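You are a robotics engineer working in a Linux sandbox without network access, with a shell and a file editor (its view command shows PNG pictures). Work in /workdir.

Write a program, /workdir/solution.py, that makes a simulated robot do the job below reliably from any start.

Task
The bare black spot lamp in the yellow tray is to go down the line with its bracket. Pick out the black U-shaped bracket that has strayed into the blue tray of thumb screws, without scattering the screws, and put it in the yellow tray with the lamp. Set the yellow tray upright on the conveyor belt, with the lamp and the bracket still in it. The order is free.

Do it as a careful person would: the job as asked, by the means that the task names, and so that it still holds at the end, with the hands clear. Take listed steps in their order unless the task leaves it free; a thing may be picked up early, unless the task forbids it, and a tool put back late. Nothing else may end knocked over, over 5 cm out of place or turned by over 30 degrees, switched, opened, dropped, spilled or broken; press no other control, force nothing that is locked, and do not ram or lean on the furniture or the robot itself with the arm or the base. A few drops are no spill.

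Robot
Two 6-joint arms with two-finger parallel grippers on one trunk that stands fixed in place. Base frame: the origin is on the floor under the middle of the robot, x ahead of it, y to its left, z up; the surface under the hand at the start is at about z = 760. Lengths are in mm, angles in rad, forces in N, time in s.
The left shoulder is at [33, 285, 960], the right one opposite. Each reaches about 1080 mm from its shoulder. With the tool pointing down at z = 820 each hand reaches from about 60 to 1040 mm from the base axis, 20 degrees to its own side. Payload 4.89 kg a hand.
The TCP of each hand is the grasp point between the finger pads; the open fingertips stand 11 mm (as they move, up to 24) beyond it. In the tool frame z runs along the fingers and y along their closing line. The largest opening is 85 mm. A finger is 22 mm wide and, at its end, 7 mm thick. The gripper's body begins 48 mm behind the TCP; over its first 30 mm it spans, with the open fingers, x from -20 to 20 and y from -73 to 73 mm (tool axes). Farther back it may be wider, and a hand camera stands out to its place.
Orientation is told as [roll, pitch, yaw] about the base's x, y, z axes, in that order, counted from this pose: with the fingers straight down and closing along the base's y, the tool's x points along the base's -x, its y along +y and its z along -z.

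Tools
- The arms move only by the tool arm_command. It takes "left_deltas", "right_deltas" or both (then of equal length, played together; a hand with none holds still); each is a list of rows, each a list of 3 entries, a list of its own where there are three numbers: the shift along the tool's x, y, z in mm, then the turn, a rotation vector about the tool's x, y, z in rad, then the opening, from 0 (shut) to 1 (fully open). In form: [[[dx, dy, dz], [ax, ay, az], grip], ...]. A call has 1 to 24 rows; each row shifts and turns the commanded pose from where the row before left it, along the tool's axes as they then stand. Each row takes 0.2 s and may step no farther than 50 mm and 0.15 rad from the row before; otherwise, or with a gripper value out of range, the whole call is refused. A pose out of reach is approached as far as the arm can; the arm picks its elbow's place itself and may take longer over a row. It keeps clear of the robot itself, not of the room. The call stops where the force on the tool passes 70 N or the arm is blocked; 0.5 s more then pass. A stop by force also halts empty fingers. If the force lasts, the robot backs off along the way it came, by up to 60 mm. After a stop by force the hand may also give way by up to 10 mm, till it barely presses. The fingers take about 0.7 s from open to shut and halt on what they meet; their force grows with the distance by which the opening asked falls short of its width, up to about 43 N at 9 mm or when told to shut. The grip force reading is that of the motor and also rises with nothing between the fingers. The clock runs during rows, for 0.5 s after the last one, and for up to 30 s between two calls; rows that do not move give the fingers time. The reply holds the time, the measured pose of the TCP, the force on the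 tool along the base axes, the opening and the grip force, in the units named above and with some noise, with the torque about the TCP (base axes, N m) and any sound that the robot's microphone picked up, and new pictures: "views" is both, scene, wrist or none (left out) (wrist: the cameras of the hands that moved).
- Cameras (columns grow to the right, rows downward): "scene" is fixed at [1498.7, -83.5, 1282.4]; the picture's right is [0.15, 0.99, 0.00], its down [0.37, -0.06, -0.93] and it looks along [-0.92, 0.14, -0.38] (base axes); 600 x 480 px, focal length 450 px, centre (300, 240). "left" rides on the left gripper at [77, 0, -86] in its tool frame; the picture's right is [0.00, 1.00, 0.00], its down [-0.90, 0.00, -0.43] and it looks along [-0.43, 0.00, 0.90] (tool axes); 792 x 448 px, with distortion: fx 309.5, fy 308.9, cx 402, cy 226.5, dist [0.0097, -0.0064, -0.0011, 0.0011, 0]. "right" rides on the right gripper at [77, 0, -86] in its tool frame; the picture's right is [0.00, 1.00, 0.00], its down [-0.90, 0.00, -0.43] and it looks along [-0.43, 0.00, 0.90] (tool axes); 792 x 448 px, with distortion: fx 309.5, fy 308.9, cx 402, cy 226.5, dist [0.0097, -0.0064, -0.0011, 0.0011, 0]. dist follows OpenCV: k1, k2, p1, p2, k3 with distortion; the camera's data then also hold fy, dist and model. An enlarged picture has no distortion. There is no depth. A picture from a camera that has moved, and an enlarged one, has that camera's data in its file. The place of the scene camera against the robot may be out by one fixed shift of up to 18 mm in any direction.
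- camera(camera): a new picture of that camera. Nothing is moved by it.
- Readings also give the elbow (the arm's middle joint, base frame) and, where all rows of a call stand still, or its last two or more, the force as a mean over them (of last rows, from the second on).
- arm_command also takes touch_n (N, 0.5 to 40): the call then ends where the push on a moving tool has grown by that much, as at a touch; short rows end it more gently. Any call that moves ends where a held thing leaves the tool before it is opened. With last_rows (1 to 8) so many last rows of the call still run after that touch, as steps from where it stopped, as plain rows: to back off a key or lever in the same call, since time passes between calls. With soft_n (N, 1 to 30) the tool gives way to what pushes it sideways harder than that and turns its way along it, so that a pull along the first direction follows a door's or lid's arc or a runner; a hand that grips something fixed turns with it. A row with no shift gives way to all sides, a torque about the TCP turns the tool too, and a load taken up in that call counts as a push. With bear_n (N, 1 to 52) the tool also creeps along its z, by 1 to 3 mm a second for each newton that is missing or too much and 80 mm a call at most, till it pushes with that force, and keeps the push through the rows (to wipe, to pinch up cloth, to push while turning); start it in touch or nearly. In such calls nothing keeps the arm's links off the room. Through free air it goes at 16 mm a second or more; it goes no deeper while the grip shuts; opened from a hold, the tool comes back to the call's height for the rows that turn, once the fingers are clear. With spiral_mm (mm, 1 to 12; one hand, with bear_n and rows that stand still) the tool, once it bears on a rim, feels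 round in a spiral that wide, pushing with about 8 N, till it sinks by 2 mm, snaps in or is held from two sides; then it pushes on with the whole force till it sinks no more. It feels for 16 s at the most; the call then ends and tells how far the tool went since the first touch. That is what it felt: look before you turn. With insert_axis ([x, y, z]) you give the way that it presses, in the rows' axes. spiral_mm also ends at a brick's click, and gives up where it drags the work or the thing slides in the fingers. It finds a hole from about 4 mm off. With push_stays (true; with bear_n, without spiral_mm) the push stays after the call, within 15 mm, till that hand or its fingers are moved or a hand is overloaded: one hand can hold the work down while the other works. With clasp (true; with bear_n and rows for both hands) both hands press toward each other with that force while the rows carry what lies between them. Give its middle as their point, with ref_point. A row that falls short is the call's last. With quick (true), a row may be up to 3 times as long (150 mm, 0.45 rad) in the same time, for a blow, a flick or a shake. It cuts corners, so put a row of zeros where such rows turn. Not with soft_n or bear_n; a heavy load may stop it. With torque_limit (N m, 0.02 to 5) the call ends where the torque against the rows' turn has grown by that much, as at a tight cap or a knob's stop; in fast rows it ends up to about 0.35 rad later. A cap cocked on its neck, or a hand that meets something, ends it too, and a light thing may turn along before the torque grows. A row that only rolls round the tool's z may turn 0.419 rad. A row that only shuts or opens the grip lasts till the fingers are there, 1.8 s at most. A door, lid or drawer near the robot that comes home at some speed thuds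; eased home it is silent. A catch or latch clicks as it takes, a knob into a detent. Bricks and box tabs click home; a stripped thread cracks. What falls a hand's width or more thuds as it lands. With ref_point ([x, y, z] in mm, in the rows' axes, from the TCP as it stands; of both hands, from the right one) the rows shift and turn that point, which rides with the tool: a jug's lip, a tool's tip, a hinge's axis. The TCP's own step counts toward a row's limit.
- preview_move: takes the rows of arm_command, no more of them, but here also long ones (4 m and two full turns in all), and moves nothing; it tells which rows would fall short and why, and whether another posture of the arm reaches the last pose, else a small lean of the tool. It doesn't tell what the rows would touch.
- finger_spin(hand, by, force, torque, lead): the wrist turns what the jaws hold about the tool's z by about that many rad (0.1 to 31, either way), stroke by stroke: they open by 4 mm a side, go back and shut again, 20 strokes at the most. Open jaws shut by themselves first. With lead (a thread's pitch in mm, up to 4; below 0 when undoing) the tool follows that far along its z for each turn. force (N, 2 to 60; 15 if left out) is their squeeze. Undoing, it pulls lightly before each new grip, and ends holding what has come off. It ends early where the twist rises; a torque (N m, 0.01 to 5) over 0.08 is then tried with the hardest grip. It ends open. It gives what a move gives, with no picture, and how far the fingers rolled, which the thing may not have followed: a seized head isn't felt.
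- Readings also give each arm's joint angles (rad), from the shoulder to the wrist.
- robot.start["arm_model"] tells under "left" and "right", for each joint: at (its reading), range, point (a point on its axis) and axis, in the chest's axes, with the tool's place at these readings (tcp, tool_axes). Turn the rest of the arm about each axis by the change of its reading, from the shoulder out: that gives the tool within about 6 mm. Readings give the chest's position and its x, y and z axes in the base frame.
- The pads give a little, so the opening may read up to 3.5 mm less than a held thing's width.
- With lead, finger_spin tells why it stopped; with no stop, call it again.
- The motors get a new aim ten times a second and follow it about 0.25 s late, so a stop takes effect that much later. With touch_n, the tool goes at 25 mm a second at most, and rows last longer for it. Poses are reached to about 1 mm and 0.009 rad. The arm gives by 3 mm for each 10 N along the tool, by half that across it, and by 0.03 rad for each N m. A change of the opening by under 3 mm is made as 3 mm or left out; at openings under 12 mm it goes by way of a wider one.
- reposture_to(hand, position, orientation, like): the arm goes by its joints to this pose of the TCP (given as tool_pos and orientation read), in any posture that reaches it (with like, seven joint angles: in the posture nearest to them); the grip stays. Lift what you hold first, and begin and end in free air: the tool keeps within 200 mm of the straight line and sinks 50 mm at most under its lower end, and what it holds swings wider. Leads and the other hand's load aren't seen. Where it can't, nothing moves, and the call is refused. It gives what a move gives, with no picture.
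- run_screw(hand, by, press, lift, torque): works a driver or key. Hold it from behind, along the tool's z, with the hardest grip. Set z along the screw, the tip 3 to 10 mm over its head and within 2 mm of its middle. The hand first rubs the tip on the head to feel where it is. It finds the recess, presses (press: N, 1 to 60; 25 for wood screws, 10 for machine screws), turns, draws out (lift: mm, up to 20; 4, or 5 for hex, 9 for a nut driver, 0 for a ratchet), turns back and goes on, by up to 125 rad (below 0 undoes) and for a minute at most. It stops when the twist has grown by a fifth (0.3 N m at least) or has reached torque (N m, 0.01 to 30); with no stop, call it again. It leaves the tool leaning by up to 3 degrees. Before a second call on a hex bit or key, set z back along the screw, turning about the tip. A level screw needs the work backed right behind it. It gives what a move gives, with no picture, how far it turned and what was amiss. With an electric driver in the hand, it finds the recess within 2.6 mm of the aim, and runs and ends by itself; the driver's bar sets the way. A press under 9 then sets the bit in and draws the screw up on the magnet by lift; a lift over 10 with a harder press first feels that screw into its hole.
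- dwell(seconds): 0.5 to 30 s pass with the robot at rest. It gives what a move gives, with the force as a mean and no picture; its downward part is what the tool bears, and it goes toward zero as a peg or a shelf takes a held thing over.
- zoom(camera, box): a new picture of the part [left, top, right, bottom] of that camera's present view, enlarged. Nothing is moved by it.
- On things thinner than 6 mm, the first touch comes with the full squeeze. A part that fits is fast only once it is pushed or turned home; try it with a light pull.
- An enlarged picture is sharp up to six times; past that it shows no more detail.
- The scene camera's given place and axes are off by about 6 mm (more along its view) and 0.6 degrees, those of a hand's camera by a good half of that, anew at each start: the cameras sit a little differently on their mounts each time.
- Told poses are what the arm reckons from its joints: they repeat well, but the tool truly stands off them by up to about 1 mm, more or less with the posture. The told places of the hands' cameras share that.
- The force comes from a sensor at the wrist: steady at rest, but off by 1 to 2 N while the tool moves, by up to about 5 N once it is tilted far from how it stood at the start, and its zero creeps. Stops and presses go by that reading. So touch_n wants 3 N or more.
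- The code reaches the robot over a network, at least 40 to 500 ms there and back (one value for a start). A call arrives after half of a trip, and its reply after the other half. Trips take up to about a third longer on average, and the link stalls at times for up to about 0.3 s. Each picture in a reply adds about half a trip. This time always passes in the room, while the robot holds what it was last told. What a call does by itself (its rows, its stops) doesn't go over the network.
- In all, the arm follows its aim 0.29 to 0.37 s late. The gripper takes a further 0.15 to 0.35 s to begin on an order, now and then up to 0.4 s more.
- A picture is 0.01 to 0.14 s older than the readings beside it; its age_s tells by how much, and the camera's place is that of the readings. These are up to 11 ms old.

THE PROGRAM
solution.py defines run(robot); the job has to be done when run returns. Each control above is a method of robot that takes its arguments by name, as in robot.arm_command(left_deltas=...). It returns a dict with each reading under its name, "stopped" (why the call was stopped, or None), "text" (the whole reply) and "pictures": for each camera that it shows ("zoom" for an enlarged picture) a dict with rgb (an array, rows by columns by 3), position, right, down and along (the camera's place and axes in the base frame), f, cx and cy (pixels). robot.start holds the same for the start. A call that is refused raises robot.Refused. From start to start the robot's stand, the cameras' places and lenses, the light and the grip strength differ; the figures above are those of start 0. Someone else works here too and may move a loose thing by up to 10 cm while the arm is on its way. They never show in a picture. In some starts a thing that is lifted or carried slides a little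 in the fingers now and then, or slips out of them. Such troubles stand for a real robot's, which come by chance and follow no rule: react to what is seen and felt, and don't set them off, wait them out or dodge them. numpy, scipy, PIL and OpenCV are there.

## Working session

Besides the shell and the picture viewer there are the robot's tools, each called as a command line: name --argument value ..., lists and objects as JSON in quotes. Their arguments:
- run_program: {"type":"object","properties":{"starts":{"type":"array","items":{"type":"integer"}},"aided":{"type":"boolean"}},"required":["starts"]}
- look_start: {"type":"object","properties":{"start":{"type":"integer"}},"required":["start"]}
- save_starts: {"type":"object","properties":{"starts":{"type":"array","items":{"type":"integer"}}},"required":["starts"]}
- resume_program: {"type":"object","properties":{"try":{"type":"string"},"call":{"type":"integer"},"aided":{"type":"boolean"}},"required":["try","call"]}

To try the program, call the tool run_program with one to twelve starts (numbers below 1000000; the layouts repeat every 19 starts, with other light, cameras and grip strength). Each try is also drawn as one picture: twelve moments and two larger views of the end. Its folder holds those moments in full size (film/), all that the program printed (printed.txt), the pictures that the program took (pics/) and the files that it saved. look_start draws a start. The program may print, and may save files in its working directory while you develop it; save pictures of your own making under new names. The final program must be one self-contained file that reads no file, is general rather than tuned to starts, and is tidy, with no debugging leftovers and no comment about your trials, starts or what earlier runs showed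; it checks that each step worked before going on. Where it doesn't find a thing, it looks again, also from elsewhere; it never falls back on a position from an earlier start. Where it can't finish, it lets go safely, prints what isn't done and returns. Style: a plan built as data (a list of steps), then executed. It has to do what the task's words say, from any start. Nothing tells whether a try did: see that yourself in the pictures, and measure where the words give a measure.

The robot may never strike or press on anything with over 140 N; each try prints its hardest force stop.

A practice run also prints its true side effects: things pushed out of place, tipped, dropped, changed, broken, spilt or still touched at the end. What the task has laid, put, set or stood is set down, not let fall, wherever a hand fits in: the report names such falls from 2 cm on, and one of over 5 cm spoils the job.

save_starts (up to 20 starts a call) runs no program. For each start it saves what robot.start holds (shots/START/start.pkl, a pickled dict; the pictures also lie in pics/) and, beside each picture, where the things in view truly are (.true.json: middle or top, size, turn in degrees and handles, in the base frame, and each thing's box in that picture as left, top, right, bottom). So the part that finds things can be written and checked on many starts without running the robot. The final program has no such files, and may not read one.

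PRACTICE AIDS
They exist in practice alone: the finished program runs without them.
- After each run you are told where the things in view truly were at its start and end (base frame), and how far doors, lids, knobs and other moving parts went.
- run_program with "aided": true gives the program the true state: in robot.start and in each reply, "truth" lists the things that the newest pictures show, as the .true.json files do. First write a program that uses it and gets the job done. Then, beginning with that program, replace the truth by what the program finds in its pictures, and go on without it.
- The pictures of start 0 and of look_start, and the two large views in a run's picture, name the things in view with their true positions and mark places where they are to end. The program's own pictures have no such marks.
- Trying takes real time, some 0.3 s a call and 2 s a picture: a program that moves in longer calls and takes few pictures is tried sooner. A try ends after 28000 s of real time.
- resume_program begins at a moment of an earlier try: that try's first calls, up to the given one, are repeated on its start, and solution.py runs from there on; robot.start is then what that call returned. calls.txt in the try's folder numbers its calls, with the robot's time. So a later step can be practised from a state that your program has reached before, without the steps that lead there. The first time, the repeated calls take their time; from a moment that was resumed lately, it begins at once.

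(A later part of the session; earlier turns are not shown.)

```bash
cd /workdir && cat dev/part2.py
```

```text
# ------------------------------------------------------------------------------------------ arms

class Arms:
    """Straight moves between poses, the fingers and the hand cameras."""

    def __init__(self, robot):
        self.robot, self.readings = robot, robot.start
        self.aim = {hand: self.pose(hand) for hand in HANDS}
        self.opening = {hand: FULL_OPENING for hand in HANDS}
        chest = make_pose(robot.start["chest position"], np.transpose(robot.start["chest axes"]))
        self.shoulder = {hand: placed(chest, robot.start["arm_model"][hand]["point"][0]) for hand in HANDS}

    def pose(self, hand):
        return hand_pose(self.readings[f"{hand}_tool_pos"], *self.readings[f"{hand}_orientation"])

    def gap(self, hand):
        return self.readings[f"{hand}_finger_gap"]

    def stretch(self, hand, pose):
        return np.linalg.norm(backed_off(pose, WRIST)[:3, 3] - self.shoulder[hand])

    def follow(self, paths, touch=None):
        """Plays a list of poses for each given hand. Returns why it was stopped, or None."""
        for first in range(0, len(next(iter(paths.values()))), 24):
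            parts = {hand: [self.aim[hand]] + path[first:first + 24] for hand, path in paths.items()}
            order = {f"{hand}_deltas": [[(inverse(a) @ b)[:3, 3].tolist(), rotation_between(a, b).tolist(),
                                         self.opening[hand] / FULL_OPENING] for a, b in zip(part, part[1:])]
                     for hand, part in parts.items()}
            if touch:
                order["touch_n"] = touch
            self.readings = self.robot.arm_command(**order)
            if self.readings["stopped"]:
                for hand, part in parts.items():
                    now = self.pose(hand)
                    nearest = min(part, key=lambda pose: np.dot(apart(pose, now), (1.0, 100.0)))
                    self.aim[hand] = make_pose(now[:3, 3], nearest[:3, :3])
                return self.readings["stopped"]
            self.aim.update({hand: part[-1] for hand, part in parts.items()})
        return None

    def move(self, goals, step=45.0, touch=None):
        """Moves empty hands in straight lines. Returns why they were stopped, or None."""
        for _ in range(2):
            rows = max(rows_needed(self.aim[hand], goal, step) for hand, goal in goals.items())
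            stopped = self.follow({hand: [between(self.aim[hand], goal, (i + 1) / rows) for i in range(rows)]
                                   for hand, goal in goals.items()}, touch)
            if stopped:
                return stopped
            astray = [hand for hand, goal in goals.items()
                      if np.any(np.array(apart(self.pose(hand), goal)) > (3.0, 0.025))]
            if not astray:
                return None
            self.aim.update({hand: self.pose(hand) for hand in astray})
        near = all(apart(self.pose(hand), goal)[0] < 6.0 for hand, goal in goals.items())
        return None if near else "the arm fell short"

    def rise(self, hands):
        """Draws hands that are low back along their fingers, to above the trays."""
        low = {hand: backed_off(self.aim[hand], (TRAVEL_Z - self.aim[hand][2, 3]) / -self.aim[hand][2, 2])
               for hand in hands if self.aim[hand][2, 3] < TRAVEL_Z - 15.0}
        return self.move(low, step=20.0) if low else None

    def travel(self, goals, opening=FULL_OPENING):
        """Takes empty hands to poses above the trays."""
        stopped = self.rise(goals)
        self.opening.update({hand: opening for hand in goals})
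        stopped = stopped or self.move(goals)
        if stopped:
            raise Setback(f"a hand did not get to its place: {stopped}")

    def grip(self, hands, opening):
        self.opening.update({hand: opening for hand in hands})
        self.follow({hand: [self.aim[hand]] * 3 for hand in hands})

    def view(self, hand):
        return View(self.robot.camera(camera=hand)["pictures"][hand], self.pose(hand), self.gap(hand))

    def look_at(self, point, height=340.0, aside=0.0):
        """The right hand's view of a point on the bench, from as nearly above it as the arm gets."""
        camera = np.array([point[0] - 0.2 * height, point[1] + aside, BENCH_Z + height])
        home = (self.shoulder["right"] - camera) * (1, 1, 0)
        for share in np.arange(0.0, 0.6, 0.01):
            place = camera + share * home
            pitch = min(0.0, 0.2 - np.arctan2(point[0] - place[0], height))
            pose = hand_pose(place, pitch=pitch) @ make_pose(-CAMERA)
            if self.stretch("right", pose) <= REACH - 15.0:
                break
        self.travel({"right": pose})
        return self.view("right")


def rows_needed(a, b, step):
    distance, angle = apart(a, b)
    return int(max(1, np.ceil(distance / step), np.ceil(angle / 0.13)))


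class Load:
    """A thing in one or both hands. Its pose is reckoned from the hands."""

    def __init__(self, arms, name, pose, hands, thickness):
        self.arms, self.name, self.source, self.thickness = arms, name, pose, thickness
        self.holds = {hand: inverse(pose) @ arms.aim[hand] for hand in hands}

    @property
    def pose(self):
        hand, hold = next(iter(self.holds.items()))
        return self.arms.aim[hand] @ inverse(hold)

    def is_in(self, hand):
        return max(0.5, self.thickness - 4.0) < self.arms.gap(hand) < self.thickness * 1.3 + 1.5

    def carry(self, goal, step=25.0, touch=None):
        """Moves the thing in a straight line. Returns why it was stopped, or None."""
        start = self.pose
        rows = max(rows_needed(start @ hold, goal @ hold, step) for hold in self.holds.values())
        shares = np.arange(1, rows + 1) / rows
        if not touch:
            shares = np.sin(np.linspace(0.0, np.pi / 2, int(np.ceil(rows * np.pi / 2)) + 1)[1:]) ** 2
        return self.arms.follow({hand: [between(start, goal, share) @ hold for share in shares]
                                 for hand, hold in self.holds.items()}, touch)

    def lower(self, goal):
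        """Lowers the thing until it touches. Returns how far over the goal that was, or None."""
        for height, step in ((12.0, 4.0), (-12.0, 2.0)):
            if self.pose[2, 3] > goal[2, 3] + height and self.carry(shifted(goal, UP * height), step, TOUCH):
                return self.pose[2, 3] - goal[2, 3]
        return None

    def release(self):
        self.arms.grip(self.holds, min(self.thickness + RELEASE_ROOM, FULL_OPENING))
        self.arms.rise(self.holds)


# -------------------------------------------------------------------------------------- planning

def pinch_poses(bracket):
    """Every way to pinch the bracket from above, as (hand pose, thickness, cost)."""
    points = placed(bracket, BRACKET_POINTS)
    for (point, line, thickness, cost), side, lean in product(BRACKET_PINCHES, (-1, 1), (0.0, -0.3, 0.3)):
        y = side * bracket[:3, :3] @ line
        if abs(y[2]) > 0.65:
            continue
        z = y[2] * y - UP
        z /= np.linalg.norm(z)
        pose = make_pose(placed(bracket, point), np.column_stack([np.cross(y, z), y, z]) @ turn(pitch=lean))
        pose = backed_off(pose, FINGERTIP - 16.0)
        lowest = min(placed(pose, part)[:, 2].min() for part in finger_parts(thickness + 12.0))
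        pose = backed_off(pose, max(0.0, FLOOR_Z + 4.0 - lowest) / -pose[2, 2])
        x, y, z = placed(inverse(pose), points).T
        under_fingers = (abs(x) < 14) & (z < FINGERTIP + 2) & (abs(y) < (thickness + PINCH_ROOM) / 2 + 10)
        pinched = under_fingers & (abs(y) < thickness / 2 + 3)
        if pinched.any() and not (under_fingers & ~pinched).any() and z.min() > -42.0:
            overlap = FINGERTIP - z[pinched].min()
            yield pose, thickness, cost + 40 * abs(pose[2, 1]) + 50 * abs(lean) + 2 * max(0.0, 22.0 - overlap)


def hand_yaw(pose):
    return np.arctan2(-pose[0, 1], pose[1, 1])


def yaw_cost(pose):
    """The camera should stay on the robot's side of the hand, or on its right."""
    return 25.0 * max(0.0, abs(hand_yaw(pose) - 0.4) - 1.2) + 2.0 * abs(hand_yaw(pose))


def choose_pinch(arms, view, bracket, middle, failed):
    """The pinch that keeps the fingers best off screws and walls, as (hand pose, thickness)."""
    others = view.black.copy()
    for plate in BRACKET_PLATES:
        outline = np.round(view.project(placed(bracket, plate))).astype(np.int32)
        cv2.fillPoly(others, [outline], 0.0)
        cv2.polylines(others, [outline], True, 0.0, 7)
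    choices = []
    for pose, thickness, cost in pinch_poses(bracket):
        if arms.stretch("right", shifted(pose, UP * LIFT)) > REACH + 15.0 or abs(hand_yaw(pose) - 0.4) > 2.4:
            continue
        half = (thickness + PINCH_ROOM) / 2 + 9.0
        tips = placed(pose, grid(np.linspace(-13, 13, 7), np.linspace(-half, half, 13), FINGERTIP))
        depth = np.clip((FLOOR_Z + 40.0 - tips[..., 2].min()) / 30.0, 0.0, 1.0)
        tips[..., 2] = FLOOR_Z + 10.0
        cost += 80.0 * depth * view.sample(others, tips).mean() + yaw_cost(pose)
        cost += 0.1 * np.linalg.norm(pose[:2, 3] - middle[:2])
        cost += 30.0 * sum(np.linalg.norm(pose[:3, 3] - other[:3, 3]) < 12.0 for other in failed)
        choices.append((cost, pose, thickness))
    if not choices:
        raise Setback("the bracket lies where the hand cannot pinch it")
    return min(choices, key=lambda choice: choice[0])[1:]


FLOOR_GRID = grid(np.arange(-120.0, 121.0, 2.0), np.arange(-120.0, 121.0, 2.0), 0.0)


def tray_contents(view, tray):
    """Where the tray's floor is covered, on FLOOR_GRID. Thin wires are left out."""
    covered = view.sample(1 - view.yellow, placed(tray, FLOOR_GRID + UP * 15.0)) > 0.5
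    covered &= np.all(abs(FLOOR_GRID[..., :2]) < TRAY_FOOT, axis=-1)
    return cv2.morphologyEx(covered.astype(np.uint8), cv2.MORPH_OPEN, disc(3)) > 0


def choose_rest(arms, load, tray, contents):
    """The pose for the held bracket on the tray's floor with the most room around it and the fingers."""
    free = np.all(abs(FLOOR_GRID[..., :2]) < TRAY_FOOT, axis=-1) & ~contents
    room = 2.0 * (cv2.distanceTransform(free.astype(np.uint8), cv2.DIST_L2, 5)
                  - cv2.distanceTransform((~free).astype(np.uint8), cv2.DIST_L2, 5))
    in_hand = inverse(load.holds["right"])
    fingers = finger_parts(load.thickness + RELEASE_ROOM)[:2]
    shape = np.vstack([placed(in_hand, BRACKET_POINTS), *fingers])
    places = FLOOR_GRID[14:-14:2, 14:-14:2].reshape(-1, 3)
    choices = []
    for yaw in np.arange(-np.pi, np.pi, np.pi / 8):
        hand = hand_pose((0, 0, 0), yaw=yaw)
        cells = np.round((places[:, None] + placed(hand, shape) + 120.0) / 2.0).astype(int).clip(0, 120)
        rooms = room[cells[..., 0], cells[..., 1]].min(axis=1)
        off_middle = np.linalg.norm((places + placed(hand @ in_hand, BRACKET_MIDDLE))[:, :2], axis=1)
        best = (rooms - 0.05 * off_middle).argmax()
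        hand = tray @ shifted(hand, places[best])
        hand = shifted(hand, UP * (FLOOR_Z - placed(hand, shape)[:, 2].min()))
        if rooms[best] > -2.0 and arms.stretch("right", shifted(hand, UP * LIFT)) <= REACH + 15.0:
            choices.append((0.5 * yaw_cost(hand) - rooms[best], hand))
    if not choices:
        raise Setback("there is no room for the bracket in the yellow tray")
    return min(choices, key=lambda choice: choice[0])[1] @ in_hand


def wall_frame(tray):
    """The tray's pose turned by quarters so that its x points ahead, and its half length along y."""
    quarters = int(np.round(heading(tray) / (np.pi / 2)))
    return tray @ make_pose(axes=turn(yaw=-quarters * np.pi / 2)), TRAY_RIM[1 - quarters % 2]


def wall_hold(hand, half, along, lean):
    """A hand's pose on the wall of its own side, in the tray's wall frame, with the pads flat on it."""
    side = 1.0 if hand == "left" else -1.0
    axes = turn(roll=-side * WALL_SLOPE) @ turn(pitch=-lean) @ FINGERS_DOWN
    return backed_off(make_pose([along, side * (half - TRAY_LIP / 2), TRAY_HEIGHT - 2.5], axes), -HOLD_DEPTH)


def choose_wall_places(view, frame, half):
    """Where along the two walls the fingers have room, with the tray's middle between the hands."""
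    def clutter(side, along):
        xs = along + np.linspace(-16, 16, 9)
        inside = placed(frame, grid(xs, side * (half - np.linspace(14, 34, 6)), 40.0))
        outside = placed(frame, grid(xs, side * (half + np.linspace(6, 24, 6)), TRAY_HEIGHT))
        return (view.sample(view.black * (1 - view.yellow), inside).mean()
                + view.sample(1 - np.maximum(view.green, view.yellow), outside).mean())
    offsets = np.arange(-50.0, 51.0, 10.0)
    costs = {(side, along): 200 * max(0.0, clutter(side, along) - 0.1) + 0.2 * abs(along)
             for side in (1, -1) for along in offsets}
    left, right = min(product(offsets, offsets),
                      key=lambda pair: costs[1, pair[0]] + costs[-1, pair[1]] + 0.4 * abs(pair[0] + pair[1] + 10))
    return {"left": left, "right": right}


def belt_room(view, belt):
    """For places along the belt, how far the belt is seen to be clear to either side."""
    along = np.arange(-800.0, 800.0, 4.0)
    points = placed(belt, grid(np.arange(-92.0, 93.0, 4.0), along, 0.0))
    foreign = (view.sample(1 - np.maximum(view.green, view.yellow), points) > 0.5).astype(np.uint8)
    blocked = cv2.morphologyEx(foreign, cv2.MORPH_OPEN, np.ones((3, 3), np.uint8)).any(axis=0)
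    blocked |= view.sample(view.clear, points).mean(axis=0) < 0.6
    blocked[[0, -1]] = True
    return along, abs(along[:, None] - along[blocked]).min(axis=1)


# ----------------------------------------------------------------------------------------- steps

TRAVEL_Z = BENCH_Z + 130.0               # an empty hand's TCP clears the trays at this height
LIFT = 105.0                             # a carried thing clears them when raised this far
PINCH_ROOM, RELEASE_ROOM = 32.0, 24.0    # how much wider than a thing the fingers open
HOLD_DEPTH = 5.0                         # how far the TCP goes below the middle of the tray's lip
TOUCH = 3.5                              # N
PARKING = hand_pose([450.0, 580.0, 1150.0])
LOOKOUTS = [(560.0, -80.0), (560.0, 200.0), (600.0, -380.0), (800.0, -80.0), (420.0, -80.0)]
BELT_LOOKOUTS = [(870.0, -40.0), (950.0, -150.0), (760.0, 60.0)]


class Job:
    """What is known about the bench, and the steps that work on it."""

    def __init__(self, robot):
        self.arms = Arms(robot)
        self.load = None
        self.tray = self.belt = self.bracket = None
        self.tray_view = self.belt_view = self.bracket_view = None
        self.contents = self.screw_area = None
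        self.bracket_last_seen = None
        self.failed_pinches = []
        self.wall_holds = self.belt_place = None

    # What already holds

    def bracket_in_tray(self):
        if self.bracket is None or self.tray is None:
            return False
        middle = placed(inverse(self.tray) @ self.bracket, BRACKET_MIDDLE)
        return bool(np.all(abs(middle[:2]) < TRAY_FOOT - 4.0))

    def tray_on_belt(self):
        if self.tray is None or self.belt is None or tilt(self.tray) > 0.1:
            return False
        foot = placed(inverse(self.belt) @ self.tray, rounded_rectangle(TRAY_FOOT, 12.0, 0.0))
        return bool(abs(foot[:, 0]).max() < BELT_WIDTH / 2 - 2.0)

    # Looking

    def clear_left_arm(self):
        self.arms.travel({"left": PARKING})

    def find_belt(self):
        for point in BELT_LOOKOUTS:
            view = self.arms.look_at(point, height=350.0)
            fit = search_belt(view)
            if fit.score >= SURE:
                self.belt, self.belt_view = fit.pose, view
                return
        raise Setback("the conveyor belt was not found")

    def find_tray(self):
        for rough in self.tray_leads():
            for _ in range(3):
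                view = self.arms.look_at(rough[:3, 3])
                fit = search_tray(view)
                if fit.score < POSSIBLE:
                    break
                centred, rough = apart(fit.pose, rough)[0] < 40.0, fit.pose
                if centred:
                    if fit.score < LIKELY:
                        fit = fit_tray([view, self.arms.look_at(rough[:3, 3], aside=-110.0)], rough, FREE)
                    if fit.score < LIKELY:
                        break
                    self.tray, self.tray_view = fit.pose, view
                    self.contents = tray_contents(view, self.tray)
                    return
        raise Setback("the yellow tray was not found")

    def tray_leads(self):
        if self.tray is not None:
            yield self.tray
        for point in LOOKOUTS:
            fit = search_tray(self.arms.look_at(point, height=460.0))
            if fit.score >= 0.25:
                yield fit.pose

    def find_bracket(self):
        best = NO_FIT
        for point in self.bracket_leads():
            views = [self.arms.look_at(point, height=280.0, aside=aside) for aside in (-90.0, 10.0)]
            fit = search_bracket(views, area_around(point, 130.0))
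            if fit.score > best.score:
                best, self.bracket_view = fit, views[-1]
            if best.score >= LIKELY:
                break
        self.bracket = best.pose if best.score >= POSSIBLE else None
        if self.bracket is None:
            raise Setback("the bracket was not found")
        self.bracket_last_seen = self.bracket[:3, 3]

    def bracket_leads(self):
        """Places worth a close look: where it was last, then whatever the wide views suggest."""
        if self.bracket_last_seen is not None:
            yield self.bracket_last_seen
        for point in LOOKOUTS:
            view = self.arms.look_at(point, height=460.0)
            area = screw_tray_area(view)
            if self.screw_area is None and len(area):
                self.screw_area = area
            if self.bracket_last_seen is not None:
                area = np.vstack([area, area_around(self.bracket_last_seen, 200.0),
                                  area_around(self.tray[:3, 3], 110.0)])
            fit = search_bracket([view], area)
            if fit.score >= POSSIBLE:
                yield fit.pose[:3, 3]

    # The bracket

    def take_bracket(self):
        arms, view = self.arms, self.bracket_view
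        middle = self.bracket[:3, 3] if self.screw_area is None else self.screw_area.mean(axis=0)
        pinch, thickness = choose_pinch(arms, view, self.bracket, middle, self.failed_pinches)
        hold = inverse(self.bracket) @ pinch
        arms.travel({"right": backed_off(pinch, (TRAVEL_Z - pinch[2, 3]) / -pinch[2, 2])}, thickness + PINCH_ROOM)
        self.confirm_bracket(12.0)
        pinch = self.bracket @ hold
        arms.move({"right": backed_off(pinch, 65.0)}, step=20.0)
        stopped = arms.move({"right": pinch}, step=4.0, touch=TOUCH)
        short = apart(arms.pose("right"), pinch)[0]
        if stopped and short > 8.0:
            self.failed_pinches.append(pinch)
            raise Setback("the fingers met something above the bracket")
        self.confirm_bracket(7.0)
        arms.grip(["right"], 0.0)
        self.load = Load(arms, "bracket", arms.aim["right"] @ inverse(hold), ["right"], thickness)
        if not self.load.is_in("right"):
            self.failed_pinches.append(pinch)
            raise Setback("the fingers did not close on the bracket")
        self.carry_bracket(shifted(self.load.pose, UP * LIFT), step=20.0)

    def confirm_bracket(self, tolerance):
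        fit = fit_bracket([self.arms.view("right")], self.bracket)
        distance, angle = apart(fit.pose, self.bracket)
        if fit.score < POSSIBLE or distance > tolerance or angle > 0.25:
            raise Setback("the bracket is no longer where it was seen")
        self.bracket = fit.pose

    def carry_bracket(self, goal, step=40.0):
        stopped = self.load.carry(goal, step)
        self.bracket_last_seen = self.load.pose[:3, 3]
        if not self.load.is_in("right"):
            raise Setback("the bracket slipped out of the fingers")
        if stopped:
            raise Setback(f"the bracket could not be carried: {stopped}")

    def put_bracket_in_tray(self):
        load = self.load
        for _ in range(4):
            rest = choose_rest(self.arms, load, self.tray, self.contents)
            self.carry_bracket(shifted(rest, UP * LIFT))
            if not self.tray_is_under(rest):
                continue
            self.carry_bracket(shifted(rest, UP * 62.0), step=20.0)
            height = load.lower(rest)
            if not load.is_in("right"):
                raise Setback("the bracket slipped out of the fingers")
            if height is not None and height < 32.0:
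                self.let_go()
                self.bracket_last_seen = rest[:3, 3]
                return
            self.carry_bracket(shifted(rest, UP * LIFT), step=20.0)
        raise Setback("the bracket could not be lowered onto the yellow tray's floor")

    def tray_is_under(self, rest):
        """Looks past the held bracket and brings the tray's pose and contents up to date."""
        view = self.arms.view("right")
        for plate in BRACKET_PLATES:
            view.cover(placed(self.load.pose, plate), margin=22)
        fit = fit_tray([view], self.tray)
        if fit.score >= LIKELY and np.all(np.array(apart(fit.pose, self.tray)) < (7.0, 0.08)):
            return True
        fit = search_tray(view)
        if fit.score < LIKELY:
            raise Setback("the yellow tray is no longer where it was seen")
        if apart(fit.pose, self.tray)[1] > np.pi / 2:
            fit = Fit(fit.score, fit.pose @ make_pose(axes=turn(yaw=np.pi)))
        self.tray = fit.pose
        self.contents |= tray_contents(view, self.tray)
        return False

    def check_contents(self):
        self.find_tray()
        inside = placed(self.tray, FLOOR_GRID[::2, ::2] + UP * (FLOOR_Z - BENCH_Z))
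        inside = inside[np.all(abs(FLOOR_GRID[::2, ::2, :2]) < TRAY_FOOT, axis=-1)]
        fit = search_bracket([self.tray_view], inside)
        if fit.score < LIKELY:
            other = self.arms.look_at(self.tray[:3, 3], height=280.0, aside=-80.0)
            fit = search_bracket([self.tray_view, other], inside)
        self.bracket = fit.pose if fit.score >= POSSIBLE else None
        if not self.bracket_in_tray():
            raise Setback("the bracket is not in the yellow tray")
        self.bracket_last_seen = self.bracket[:3, 3]
        if not cv2.erode(self.contents.astype(np.uint8), disc(22)).any():
            raise Setback("the lamp is not in the yellow tray")

    # The tray

    def plan_transfer(self):
        """Chooses the holds on the walls and a clear stretch of belt that both hands reach."""
        frame, half = wall_frame(self.tray)
        places = choose_wall_places(self.tray_view, frame, half)
        along, room = belt_room(self.belt_view, self.belt)
        room = room - half - 35.0
        for lean in (0.15, 0.3, 0.45):
            holds = {hand: wall_hold(hand, half, places[hand], lean) for hand in HANDS}

            def stretch(pose):
                return max(self.arms.stretch(hand, shifted(pose, UP * LIFT) @ hold) for hand, hold in holds.items())
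            spots = [(self.belt @ make_pose([0.0, y, 0.0]), spare) for y, spare in zip(along, room) if spare > 0]
            spots = [(stretch(spot) - min(spare, 50.0), spot) for spot, spare in spots if stretch(spot) <= REACH]
            if spots and stretch(frame) <= REACH:
                to_frame = inverse(self.tray) @ frame
                self.wall_holds = {hand: to_frame @ hold for hand, hold in holds.items()}
                self.belt_place = min(spots, key=lambda spot: spot[0])[1] @ inverse(to_frame)
                return
        raise Setback("the two hands do not reach both the tray and a clear stretch of the belt")

    def take_tray(self):
        arms = self.arms

        def holds(back):
            return {hand: backed_off(self.tray @ hold, back) for hand, hold in self.wall_holds.items()}
        arms.travel({"right": holds(95.0)["right"]}, TRAY_LIP + PINCH_ROOM)
        arms.travel({"left": shifted(holds(95.0)["left"], UP * 30.0)}, TRAY_LIP + PINCH_ROOM)
        arms.move(holds(95.0))
        self.confirm_tray(12.0)
        stopped = arms.move(holds(42.0), step=20.0) or arms.move(holds(0.0), step=4.0, touch=TOUCH)
        if stopped and max(apart(arms.pose(hand), hold)[0] for hand, hold in holds(0.0).items()) > 8.0:
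            raise Setback("the fingers met something at the tray's rim")
        self.confirm_tray(9.0)
        arms.grip(HANDS, 0.0)
        self.load = Load(arms, "tray", self.tray, HANDS, TRAY_LIP)
        if not all(self.load.is_in(hand) for hand in HANDS):
            raise Setback("the fingers did not close on the tray's walls")

    def confirm_tray(self, tolerance):
        fit = fit_tray([self.arms.view(hand) for hand in HANDS], self.tray)
        distance, angle = apart(fit.pose, self.tray)
        if fit.score < POSSIBLE or distance > tolerance or angle > 0.12:
            raise Setback("the yellow tray is no longer where it was seen")
        self.tray = fit.pose

    def carry_tray(self):
        for goal in (shifted(self.load.source, UP * LIFT), shifted(self.belt_place, UP * LIFT)):
            stopped = self.load.carry(goal)
            self.tray = at_height(self.load.pose, BENCH_Z)
            if not all(self.load.is_in(hand) for hand in HANDS):
                raise Setback("the tray slipped out of the fingers")
            if stopped:
                raise Setback(f"the tray could not be carried: {stopped}")

    def set_tray_down(self):
        load = self.load
        load.carry(shifted(self.belt_place, UP * 70.0), step=20.0)
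        height = load.lower(self.belt_place)
        if height is None or height > 32.0:
            raise Setback("the tray did not come to rest on the belt")
        self.let_go()

    def check_result(self):
        self.clear_left_arm()
        self.check_contents()
        if not self.tray_on_belt():
            raise Setback("the yellow tray does not stand on the belt")

    # Letting go

    def let_go(self):
        load, self.load = self.load, None
        load.release()

    def make_safe(self):
        """Puts back what is still held, opens the fingers and lifts the hands clear."""
        load = self.load
        if load is not None:
            if any(load.is_in(hand) for hand in load.holds) and apart(load.pose, load.source)[0] > 5.0:
                load.carry(at_height(load.pose, max(load.pose[2, 3], load.source[2, 3] + LIFT)))
                load.carry(shifted(load.source, UP * LIFT))
                load.lower(load.source)
                if load.name == "bracket":
                    self.bracket_last_seen = load.source[:3, 3]
                else:
                    self.tray = load.source
            self.let_go()
        self.arms.rise(HANDS)


# ------------------------------------------------------------------------------------------ plan

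Step = namedtuple("Step", "name action skip_if", defaults=[None])

PLAN = [
    Step("move the left arm aside", Job.clear_left_arm),
    Step("find the yellow tray", Job.find_tray),
    Step("find the bracket", Job.find_bracket),
    Step("pick the bracket up", Job.take_bracket, Job.bracket_in_tray),
    Step("put the bracket in the yellow tray", Job.put_bracket_in_tray, Job.bracket_in_tray),
    Step("find the conveyor belt", Job.find_belt),
    Step("see that the lamp and the bracket are in the tray", Job.check_contents),
    Step("choose the holds and the place on the belt", Job.plan_transfer, Job.tray_on_belt),
    Step("take the tray with both hands", Job.take_tray, Job.tray_on_belt),
    Step("carry the tray over the belt", Job.carry_tray, lambda job: job.load is None),
    Step("set the tray down on the belt", Job.set_tray_down, lambda job: job.load is None),
    Step("see that the tray stands on the belt with both in it", Job.check_result),
]
PASSES = 6


def execute(job, plan, refusal):
    """Runs the steps in order. Returns those that are not done."""
    for index, step in enumerate(plan):
        if step.skip_if and step.skip_if(job):
            continue
        try:
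            step.action(job)
        except (Setback, refusal) as setback:
            print(f"Setback at '{step.name}': {setback}.")
            job.make_safe()
            return plan[index:]
    return []


def run(robot):
    job = Job(robot)
    for _ in range(PASSES):
        undone = execute(job, PLAN, robot.Refused)
        if not undone:
            print("Done: the yellow tray stands on the belt with the lamp and the bracket in it.")
            return
    print("Not done: " + "; ".join(step.name for step in undone) + ".")
```

```bash
cd /workdir && cat dev/wrap.py dev/mk.sh && ls runs && cat runs/007_start1/log.txt
```

```text
# ===== dev wrapper =====
import pickle, time, traceback
_run = run
LOG = None
def log(*a):
    print(*a, file=LOG, flush=True)
def fmt(p):
    if p is None: return 'None'
    return '%s %s' % (np.round(p[:3,3],1).tolist(), np.round(Rotation.from_matrix(p[:3,:3]).as_euler('xyz'),2).tolist())
class Proxy:
    def __init__(s, r): s.r=r; s.start=r.start; s.Refused=r.Refused; s.n=0; s.last=r.start; s.hook=None; s.truth={}
    def arm_command(s, **k):
        s.n+=1; x=s.r.arm_command(**k); s.last=x
        for h in HANDS:
            if h+'_deltas' in k:
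                log(' #%d'%s.n,h[0],len(k[h+'_deltas']),'T' if 'touch_n' in k else '','t',x['time_s'],x[h+'_tool_pos'],x[h+'_orientation'],'F',x[h+'_wrist_force'],'gap',x[h+'_finger_gap'],x[h+'_gripper_force'],(x['stopped'] or '')[:70])
        for l in x['text'].split('\n'):
            if l and not l.startswith(('left_','right_','chest','time_s','stopped')): log('   TEXT',l[:200])
        return x
    def __getattr__(s,n):
        def f(**k):
            s.n+=1; return getattr(s.r,n)(**k)
        return f
    def camera(s, camera):
        s.n+=1; x=s.r.camera(camera=camera); t=x.get('truth'); t=t['things'] if isinstance(t,dict) else (t or [])
        T={y['name']:y for y in t if y['name'] in('reserve lamp bracket','pass tray','conveyor belt')}
        s.truth.update(T)
        pickle.dump(dict(pictures=x['pictures'],truth=t,gap=s.last.get(camera+'_finger_gap')),open('c%03d_%s.pkl'%(s.n,camera),'wb'))
        log(' #%d'%s.n,'PIC',camera,*['%s %s %s %s'%(k.split()[-1],y['centre'],y['yaw'],y['tilt']) for k,y in T.items() if k!='conveyor belt'])
        return x
_depth=[0]
def traced(name):
    f=globals()[name]
    def g(*a,**k):
        _depth[0]+=1
        try: r=f(*a,**k)
        finally: _depth[0]-=1
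        if _depth[0]==0: log('   FIT',name,'%.2f'%r.score,fmt(r.pose))
        return r
    globals()[name]=g
for _n in ['search_tray','search_bracket','fit_tray','fit_bracket','search_belt']: traced(_n)
def _step(st):
    def a(job):
        log('STEP',st.name)
        try: st.action(job)
        except Setback as e: log('SETBACK',e); raise
    return st._replace(action=a)
def run(robot):
    global LOG
    LOG=open('log.txt','w')
    p=Proxy(robot)
    if 'sabotage' in globals(): sabotage(p)
    PLAN[:]=[_step(s) for s in PLAN]
    try: _run(p)
    except Exception: log(traceback.format_exc()); raise
#!/bin/sh
cd /workdir; cat dev/part1.py dev/part2.py > dev/core.py
if [ "$1" = final ]; then cp dev/core.py solution.py; else cat dev/core.py dev/wrap.py $1 > solution.py; fi
python3 -m py_compile solution.py
002_start0
003_start0
004_start0
005_start0
006_start1
006_start2
006_start3
006_start4
006_start5
006_start6
006_start7
006_start8
007_start1
007_start6
STEP move the left arm aside
 #1 l 9  t 2.6 [449.0, 580.1, 1150.5] [-0.002, -0.003, -0.002] F [0.3, 0.1, 0.5] gap 85.2 0.0 
   TEXT left joints allow a turn about the tool's z of: [2.269, -3.665]
STEP find the yellow tray
 #2 r 4  t 4.2 [544.5, -79.5, 1133.4] [-0.004, 0.0, -0.002] F [0.0, 0.3, -1.5] gap 85.2 0.0 
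   TEXT right joints allow a turn about the tool's z of: [2.618, -3.316]
 #3 PIC right bracket [510.0, 180.0, 792.0] -90.0 0 tray [580.0, -368.0, 787.0] -90.0 0
   FIT search_tray 0.73 [578.9, -370.7, 760.0] [0.0, 0.0, 0.0]
 #4 r 8  t 8.0 [588.8, -370.7, 1014.1] [0.003, 0.0, 0.0] F [-0.3, -0.5, -0.6] gap 85.2 0.1 
   TEXT right joints allow a turn about the tool's z of: [3.142, -2.793]
 #5 PIC right bracket [510.0, 180.0, 792.0] -90.0 0 tray [580.0, -368.0, 787.0] -90.0 0
   FIT search_tray 0.88 [580.9, -370.0, 760.0] [0.0, 0.0, 3.13]
STEP find the bracket
 #6 r 8  t 11.7 [544.9, -79.9, 1133.7] [-0.003, 0.0, -0.002] F [0.2, -0.3, -1.7] gap 85.2 0.0 
   TEXT right joints allow a turn about the tool's z of: [2.618, -3.316]
 #7 PIC right bracket [510.0, 180.0, 792.0] -90.0 0 tray [580.0, -368.0, 787.0] -90.0 0
   FIT search_bracket 0.73 [515.0, 176.0, 764.0] [0.0, 0.0, 1.57]
 #8 r 6  t 16.1 [535.9, 86.8, 953.8] [-0.002, 0.0, 0.0] F [0.4, -0.8, -0.7] gap 85.2 0.0 
   TEXT right joints allow a turn about the tool's z of: [2.443, -3.665]
 #9 PIC right bracket [510.0, 180.0, 792.0] -90.0 0 tray [580.0, -368.0, 787.0] -90.0 0
 #10 r 3  t 17.9 [535.9, 187.0, 954.3] [-0.002, 0.0, 0.0] F [0.2, -0.2, -1.1] gap 85.2 0.0 
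   TEXT right joints allow a turn about the tool's z of: [2.269, -3.665]
 #11 PIC right bracket [510.0, 180.0, 792.0] -90.0 0 tray [580.0, -368.0, 787.0] -90.0 0
   FIT search_bracket 0.71 [510.5, 177.5, 764.0] [0.0, 0.0, 1.56]
STEP pick the bracket up
 #12 r 2  t 22.1 [510.3, 140.4, 889.8] [-0.002, 0.003, -0.017] F [0.4, -0.2, -0.7] gap 33.2 0.1 
   TEXT right joints allow a turn about the tool's z of: [2.269, -3.665]
 #13 PIC right bracket [510.0, 180.0, 792.0] -90.0 0 tray [580.0, -368.0, 787.0] -90.0 0
   FIT fit_bracket 0.79 [510.5, 177.5, 764.0] [0.0, 0.0, 1.56]
 #14 r 1  t 23.5 [510.3, 140.6, 877.4] [-0.002, 0.003, -0.017] F [-0.2, 0.1, 0.3] gap 33.2 0.1 
   TEXT right joints allow a turn about the tool's z of: [2.269, -3.665]
 #15 r 17 T t 27.8 [510.5, 140.8, 812.6] [-0.002, 0.003, -0.017] F [0.5, -0.4, -0.8] gap 33.2 0.2 
   TEXT right joints allow a turn about the tool's z of: [2.269, -3.665]
 #16 PIC right bracket [510.0, 180.0, 792.0] -90.0 0 tray [580.0, -368.0, 787.0] -90.0 0
   FIT fit_bracket 0.84 [510.0, 178.0, 764.0] [0.0, 0.0, 1.56]
 #17 r 3  t 30.3 [510.5, 140.8, 812.7] [-0.002, 0.003, -0.017] F [0.6, -0.4, -0.9] gap 1.2 13.8 
   TEXT right joints allow a turn about the tool's z of: [2.269, -3.665]
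 #18 r 10  t 33.1 [510.4, 140.5, 917.5] [-0.002, 0.003, -0.017] F [-0.2, -0.6, -1.4] gap 1.2 13.1 
   TEXT right joints allow a turn about the tool's z of: [2.269, -3.665]
STEP put the bracket in the yellow tray
 #19 r 22  t 38.7 [621.0, -374.0, 917.2] [-0.004, -0.004, -0.009] F [0.0, 0.2, -0.9] gap 1.2 13.2 
   TEXT right joints allow a turn about the tool's z of: [3.142, -2.793]
 #20 PIC right bracket [621.0, -337.0, 886.0] -91.0 0 tray [580.0, -368.0, 787.0] -90.0 0
   FIT fit_tray 0.96 [581.4, -369.5, 760.0] [0.0, 0.0, 3.13]
 #21 r 5  t 41.1 [620.3, -373.4, 873.6] [-0.004, -0.004, -0.009] F [0.3, 0.7, -0.8] gap 1.2 13.5 
   TEXT right joints allow a turn about the tool's z of: [3.142, -2.793]
 #22 r 13 T t 44.5 [621.0, -373.6, 825.3] [-0.004, -0.004, -0.009] F [0.6, -0.3, -1.1] gap 1.2 13.6 
   TEXT right joints allow a turn about the tool's z of: [3.142, -2.793]
 #23 r 12 T t 45.9 [621.2, -373.8, 823.1] [-0.002, -0.004, -0.009] F [0.0, -0.5, -0.1] gap 1.2 13.8 stopped in row 3 (right hand): the force on the tool changed by as muc
   TEXT right joints allow a turn about the tool's z of: [3.142, -2.793]
 #24 r 3  t 47.7 [621.2, -373.8, 823.1] [-0.002, -0.004, -0.009] F [0.0, -0.6, -1.0] gap 26.0 0.1 
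   TEXT right joints allow a turn about the tool's z of: [3.142, -2.793]
 #25 r 4  t 49.4 [620.6, -373.6, 890.1] [0.004, -0.002, -0.009] F [-0.2, -0.4, -1.5] gap 26.0 0.1 
   TEXT right joints allow a turn about the tool's z of: [3.142, -2.793]
STEP find the conveyor belt
 #26 r 9  t 52.8 [835.7, -67.9, 1035.1] [0.0, -0.134, 0.0] F [0.0, -0.3, -0.3] gap 85.2 0.1 
   TEXT right joints allow a turn about the tool's z of: [2.793, -3.316]
 #27 PIC right bracket [621.0, -336.0, 792.0] -91.0 0 tray [580.0, -368.0, 787.0] -90.0 0
   FIT search_belt 0.94 [848.0, -7.4, 760.0] [0.0, 0.0, -0.01]
STEP see that the lamp and the bracket are in the tray
 #28 r 9  t 57.9 [589.8, -370.1, 1014.4] [-0.002, -0.004, 0.002] F [0.3, -0.1, -0.6] gap 85.2 0.0 
   TEXT right joints allow a turn about the tool's z of: [3.142, -2.793]
 #29 PIC right bracket [621.0, -336.0, 792.0] -91.0 0 tray [580.0, -368.0, 787.0] -90.0 0
   FIT search_tray 0.90 [580.7, -370.1, 760.0] [0.0, 0.0, 3.13]
   FIT search_bracket 0.65 [621.8, -339.9, 764.0] [0.0, 0.0, 1.5]
STEP choose the holds and the place on the belt
STEP take the tray with both hands
 #30 r 4  t 61.3 [565.7, -489.2, 900.2] [0.153, -0.15, -0.03] F [-0.1, 0.6, -0.4] gap 41.6 0.0 
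   TEXT right joints allow a turn about the tool's z of: [3.491, -2.443]
 #31 l 20  t 66.2 [556.4, -251.6, 928.8] [-0.146, -0.146, 0.012] F [0.4, 0.3, -0.7] gap 41.2 0.1 
   TEXT left joints allow a turn about the tool's z of: [3.84, -2.269]
 #32 l 1  t 67.2 [556.9, -251.1, 900.1] [-0.15, -0.15, 0.014] F [0.3, -0.3, -0.3] gap 41.2 0.0 
 #32 r 1  t 67.2 [565.5, -488.8, 900.2] [0.15, -0.15, -0.031] F [-0.5, 0.6, -0.5] gap 41.6 0.1 
   TEXT left joints allow a turn about the tool's z of: [3.84, -2.269]
   TEXT right joints allow a turn about the tool's z of: [3.491, -2.443]
 #33 PIC left bracket [621.0, -336.0, 792.0] -91.0 0 tray [580.0, -368.0, 787.0] -90.0 0
 #34 PIC right bracket [621.0, -336.0, 792.0] -91.0 0 tray [580.0, -368.0, 787.0] -90.0 0
   FIT fit_tray 0.62 [581.7, -370.1, 760.0] [0.0, 0.0, 3.14]
 #35 l 3  t 69.7 [566.0, -258.7, 847.9] [-0.15, -0.15, 0.014] F [-0.3, 0.2, -1.0] gap 41.2 0.0 
 #35 r 3  t 69.7 [575.3, -480.6, 848.0] [0.15, -0.15, -0.03] F [0.6, 0.3, -0.3] gap 41.6 0.0 
   TEXT left joints allow a turn about the tool's z of: [3.84, -2.269]
   TEXT right joints allow a turn about the tool's z of: [3.491, -2.618]
 #36 l 11 T t 72.8 [571.9, -264.8, 806.8] [-0.15, -0.15, 0.014] F [0.2, 0.1, -0.9] gap 41.2 0.0 
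 #36 r 11 T t 72.8 [581.5, -474.8, 807.6] [0.15, -0.15, -0.032] F [0.1, 0.5, -0.6] gap 41.6 0.1 
   TEXT left joints allow a turn about the tool's z of: [3.84, -2.269]
   TEXT right joints allow a turn about the tool's z of: [3.491, -2.618]
 #37 PIC left bracket [621.0, -336.0, 792.0] -91.0 0 tray [580.0, -368.0, 787.0] -90.0 0
 #38 PIC right bracket [621.0, -336.0, 792.0] -91.0 0 tray [580.0, -368.0, 787.0] -90.0 0
   FIT fit_tray 0.58 [581.7, -369.1, 760.0] [0.0, 0.0, 3.14]
 #39 l 3  t 76.2 [571.9, -264.5, 806.6] [-0.146, -0.15, 0.016] F [0.3, 1.3, -0.8] gap 8.4 19.7 
 #39 r 3  t 76.2 [581.5, -475.1, 807.5] [0.148, -0.15, -0.03] F [0.1, -1.3, -0.2] gap 8.4 20.3 
   TEXT left joints allow a turn about the tool's z of: [3.84, -2.269]
   TEXT right joints allow a turn about the tool's z of: [3.491, -2.618]
STEP carry the tray over the belt
 #40 l 8  t 78.7 [572.3, -264.9, 911.5] [-0.146, -0.15, 0.014] F [0.6, 0.1, -2.8] gap 8.4 20.1 
 #40 r 8  t 78.7 [581.1, -475.1, 912.3] [0.148, -0.148, -0.03] F [0.3, 0.8, -2.2] gap 8.4 19.4 
   TEXT left joints allow a turn about the tool's z of: [3.84, -2.269]
   TEXT right joints allow a turn about the tool's z of: [3.491, -2.618]
 #41 l 24  t 84.3 [819.5, 67.2, 913.1] [-0.15, -0.152, 0.014] F [-0.9, -0.6, -2.4] gap 8.4 20.1 
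 #41 r 24  t 84.3 [828.3, -143.4, 913.1] [0.148, -0.148, -0.03] F [0.2, 0.5, -2.8] gap 8.4 19.8 
   TEXT left joints allow a turn about the tool's z of: [3.316, -2.793]
   TEXT right joints allow a turn about the tool's z of: [2.793, -3.142]
 #42 l 5  t 86.1 [838.9, 92.6, 912.7] [-0.145, -0.148, 0.014] F [-0.1, 0.6, -3.3] gap 8.4 19.9 
 #42 r 5  t 86.1 [847.9, -118.5, 912.9] [0.152, -0.152, -0.032] F [0.6, -1.0, -1.2] gap 8.4 19.6 
   TEXT left joints allow a turn about the tool's z of: [3.142, -2.793]
   TEXT right joints allow a turn about the tool's z of: [2.793, -3.142]
STEP set the tray down on the belt
 #43 l 4  t 87.8 [838.9, 92.5, 878.1] [-0.148, -0.148, 0.014] F [-0.6, 0.6, -1.3] gap 8.4 19.6 
 #43 r 4  t 87.8 [847.5, -118.1, 878.2] [0.152, -0.152, -0.032] F [0.5, 0.3, -0.7] gap 8.4 19.4 
   TEXT left joints allow a turn about the tool's z of: [3.142, -2.793]
   TEXT right joints allow a turn about the tool's z of: [2.793, -3.142]
 #44 l 15 T t 91.6 [839.2, 92.8, 819.7] [-0.148, -0.148, 0.014] F [0.1, 0.1, -1.4] gap 8.4 19.5 
 #44 r 15 T t 91.6 [847.4, -118.2, 819.7] [0.15, -0.152, -0.032] F [-0.1, 0.4, -1.9] gap 8.4 19.8 
   TEXT left joints allow a turn about the tool's z of: [3.142, -2.793]
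   TEXT right joints allow a turn about the tool's z of: [2.793, -3.142]
 #45 l 12 T t 93.7 [839.1, 92.9, 810.0] [-0.145, -0.148, 0.014] F [0.1, 0.0, -2.8] gap 8.4 20.1 stopped in row 7 (right hand): the force on the tool changed by as muc
 #45 r 12 T t 93.7 [847.3, -117.8, 810.4] [0.154, -0.152, -0.032] F [0.7, 1.0, -1.3] gap 8.4 19.5 stopped in row 7 (right hand): the force on the tool changed by as muc
   TEXT left joints allow a turn about the tool's z of: [3.142, -2.793]
   TEXT right joints allow a turn about the tool's z of: [2.793, -3.142]
 #46 l 3  t 95.5 [839.2, 92.8, 810.5] [-0.145, -0.148, 0.014] F [0.5, 0.0, -0.6] gap 33.2 0.0 
 #46 r 3  t 95.5 [847.5, -117.8, 809.4] [0.154, -0.152, -0.032] F [0.2, 0.4, -0.3] gap 33.6 0.1 
   TEXT left joints allow a turn about the tool's z of: [3.142, -2.793]
   TEXT right joints allow a turn about the tool's z of: [2.793, -3.142]
 #47 l 5  t 97.3 [826.4, 104.5, 890.1] [-0.145, -0.148, 0.014] F [0.3, -0.2, -1.4] gap 33.6 0.2 
 #47 r 5  t 97.3 [834.8, -129.8, 889.4] [0.154, -0.152, -0.032] F [0.0, 0.5, -1.0] gap 33.6 0.0 
   TEXT left joints allow a turn about the tool's z of: [3.142, -2.793]
   TEXT right joints allow a turn about the tool's z of: [2.793, -3.142]
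STEP see that the tray stands on the belt with both in it
 #48 l 15  t 101.2 [448.9, 578.1, 1150.2] [0.002, -0.007, 0.0] F [0.6, -0.5, 0.6] gap 85.2 0.2 
   TEXT left joints allow a turn about the tool's z of: [2.269, -3.665]
 #49 r 4  t 102.8 [822.3, -36.1, 1022.7] [0.0, -0.118, -0.004] F [0.0, 0.4, -0.7] gap 85.2 0.1 
   TEXT right joints allow a turn about the tool's z of: [2.618, -3.316]
 #50 PIC right bracket [887.0, 19.0, 792.0] -91.0 0 tray [846.0, -12.0, 787.0] -90.0 0
   FIT search_tray 0.96 [846.5, -14.3, 760.0] [0.0, 0.0, -0.02]
   FIT search_bracket 0.60 [889.6, 15.4, 764.0] [0.0, 0.0, 1.55]
```

```bash
cd /workdir && ls runs/007_start6 runs/007_start6/film | head -60; grep -E "FIT|STEP|SETBACK" runs/007_start6/log.txt
```

```text
runs/007_start6:
c003_right.pkl
c005_right.pkl
c007_right.pkl
c009_right.pkl
c011_right.pkl
c013_right.pkl
c016_right.pkl
c020_right.pkl
c027_right.pkl
c029_right.pkl
c033_left.pkl
c034_right.pkl
c037_left.pkl
c038_right.pkl
c050_right.pkl
calls.txt
film
film.png
log.txt
pics
printed.txt
solution.py

runs/007_start6/film:
00_0s.png
01_8s.png
02_21s.png
03_27s.png
04_40s.png
05_47s.png
06_61s.png
07_69s.png
08_79s.png
09_86s.png
10_97s.png
11_97s.png
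STEP move the left arm aside
STEP find the yellow tray
   FIT search_tray 0.76 [627.8, -314.3, 760.0] [0.0, 0.0, 0.02]
   FIT search_tray 0.68 [627.9, -315.2, 760.0] [0.0, 0.0, 3.14]
STEP find the bracket
   FIT search_bracket 0.78 [556.5, 235.0, 764.0] [0.0, 0.0, 1.56]
   FIT search_bracket 0.74 [558.0, 231.5, 764.0] [0.0, 0.0, 1.6]
STEP pick the bracket up
   FIT fit_bracket 0.80 [558.5, 231.0, 764.0] [0.0, 0.0, 1.58]
   FIT fit_bracket 0.82 [558.5, 231.0, 764.0] [0.0, 0.0, 1.57]
STEP put the bracket in the yellow tray
   FIT fit_tray 0.63 [630.9, -315.2, 760.0] [0.0, 0.0, -3.14]
STEP find the conveyor belt
   FIT search_belt 0.93 [894.0, 7.8, 760.0] [0.0, 0.0, 0.01]
STEP see that the lamp and the bracket are in the tray
   FIT search_tray 0.68 [628.0, -314.6, 760.0] [0.0, 0.0, -0.0]
   FIT search_bracket 0.73 [672.0, -313.2, 764.0] [0.0, 0.0, 1.57]
STEP choose the holds and the place on the belt
STEP take the tray with both hands
   FIT fit_tray 0.65 [627.0, -317.1, 760.0] [0.0, 0.0, 0.02]
   FIT fit_tray 0.72 [624.5, -317.1, 760.0] [0.0, 0.0, -0.01]
STEP carry the tray over the belt
STEP set the tray down on the belt
STEP see that the tray stands on the belt with both in it
   FIT search_tray 0.86 [899.1, -14.3, 760.0] [0.0, 0.0, -3.11]
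   FIT search_bracket 0.63 [944.0, -8.4, 764.0] [0.0, 0.0, 1.62]
```

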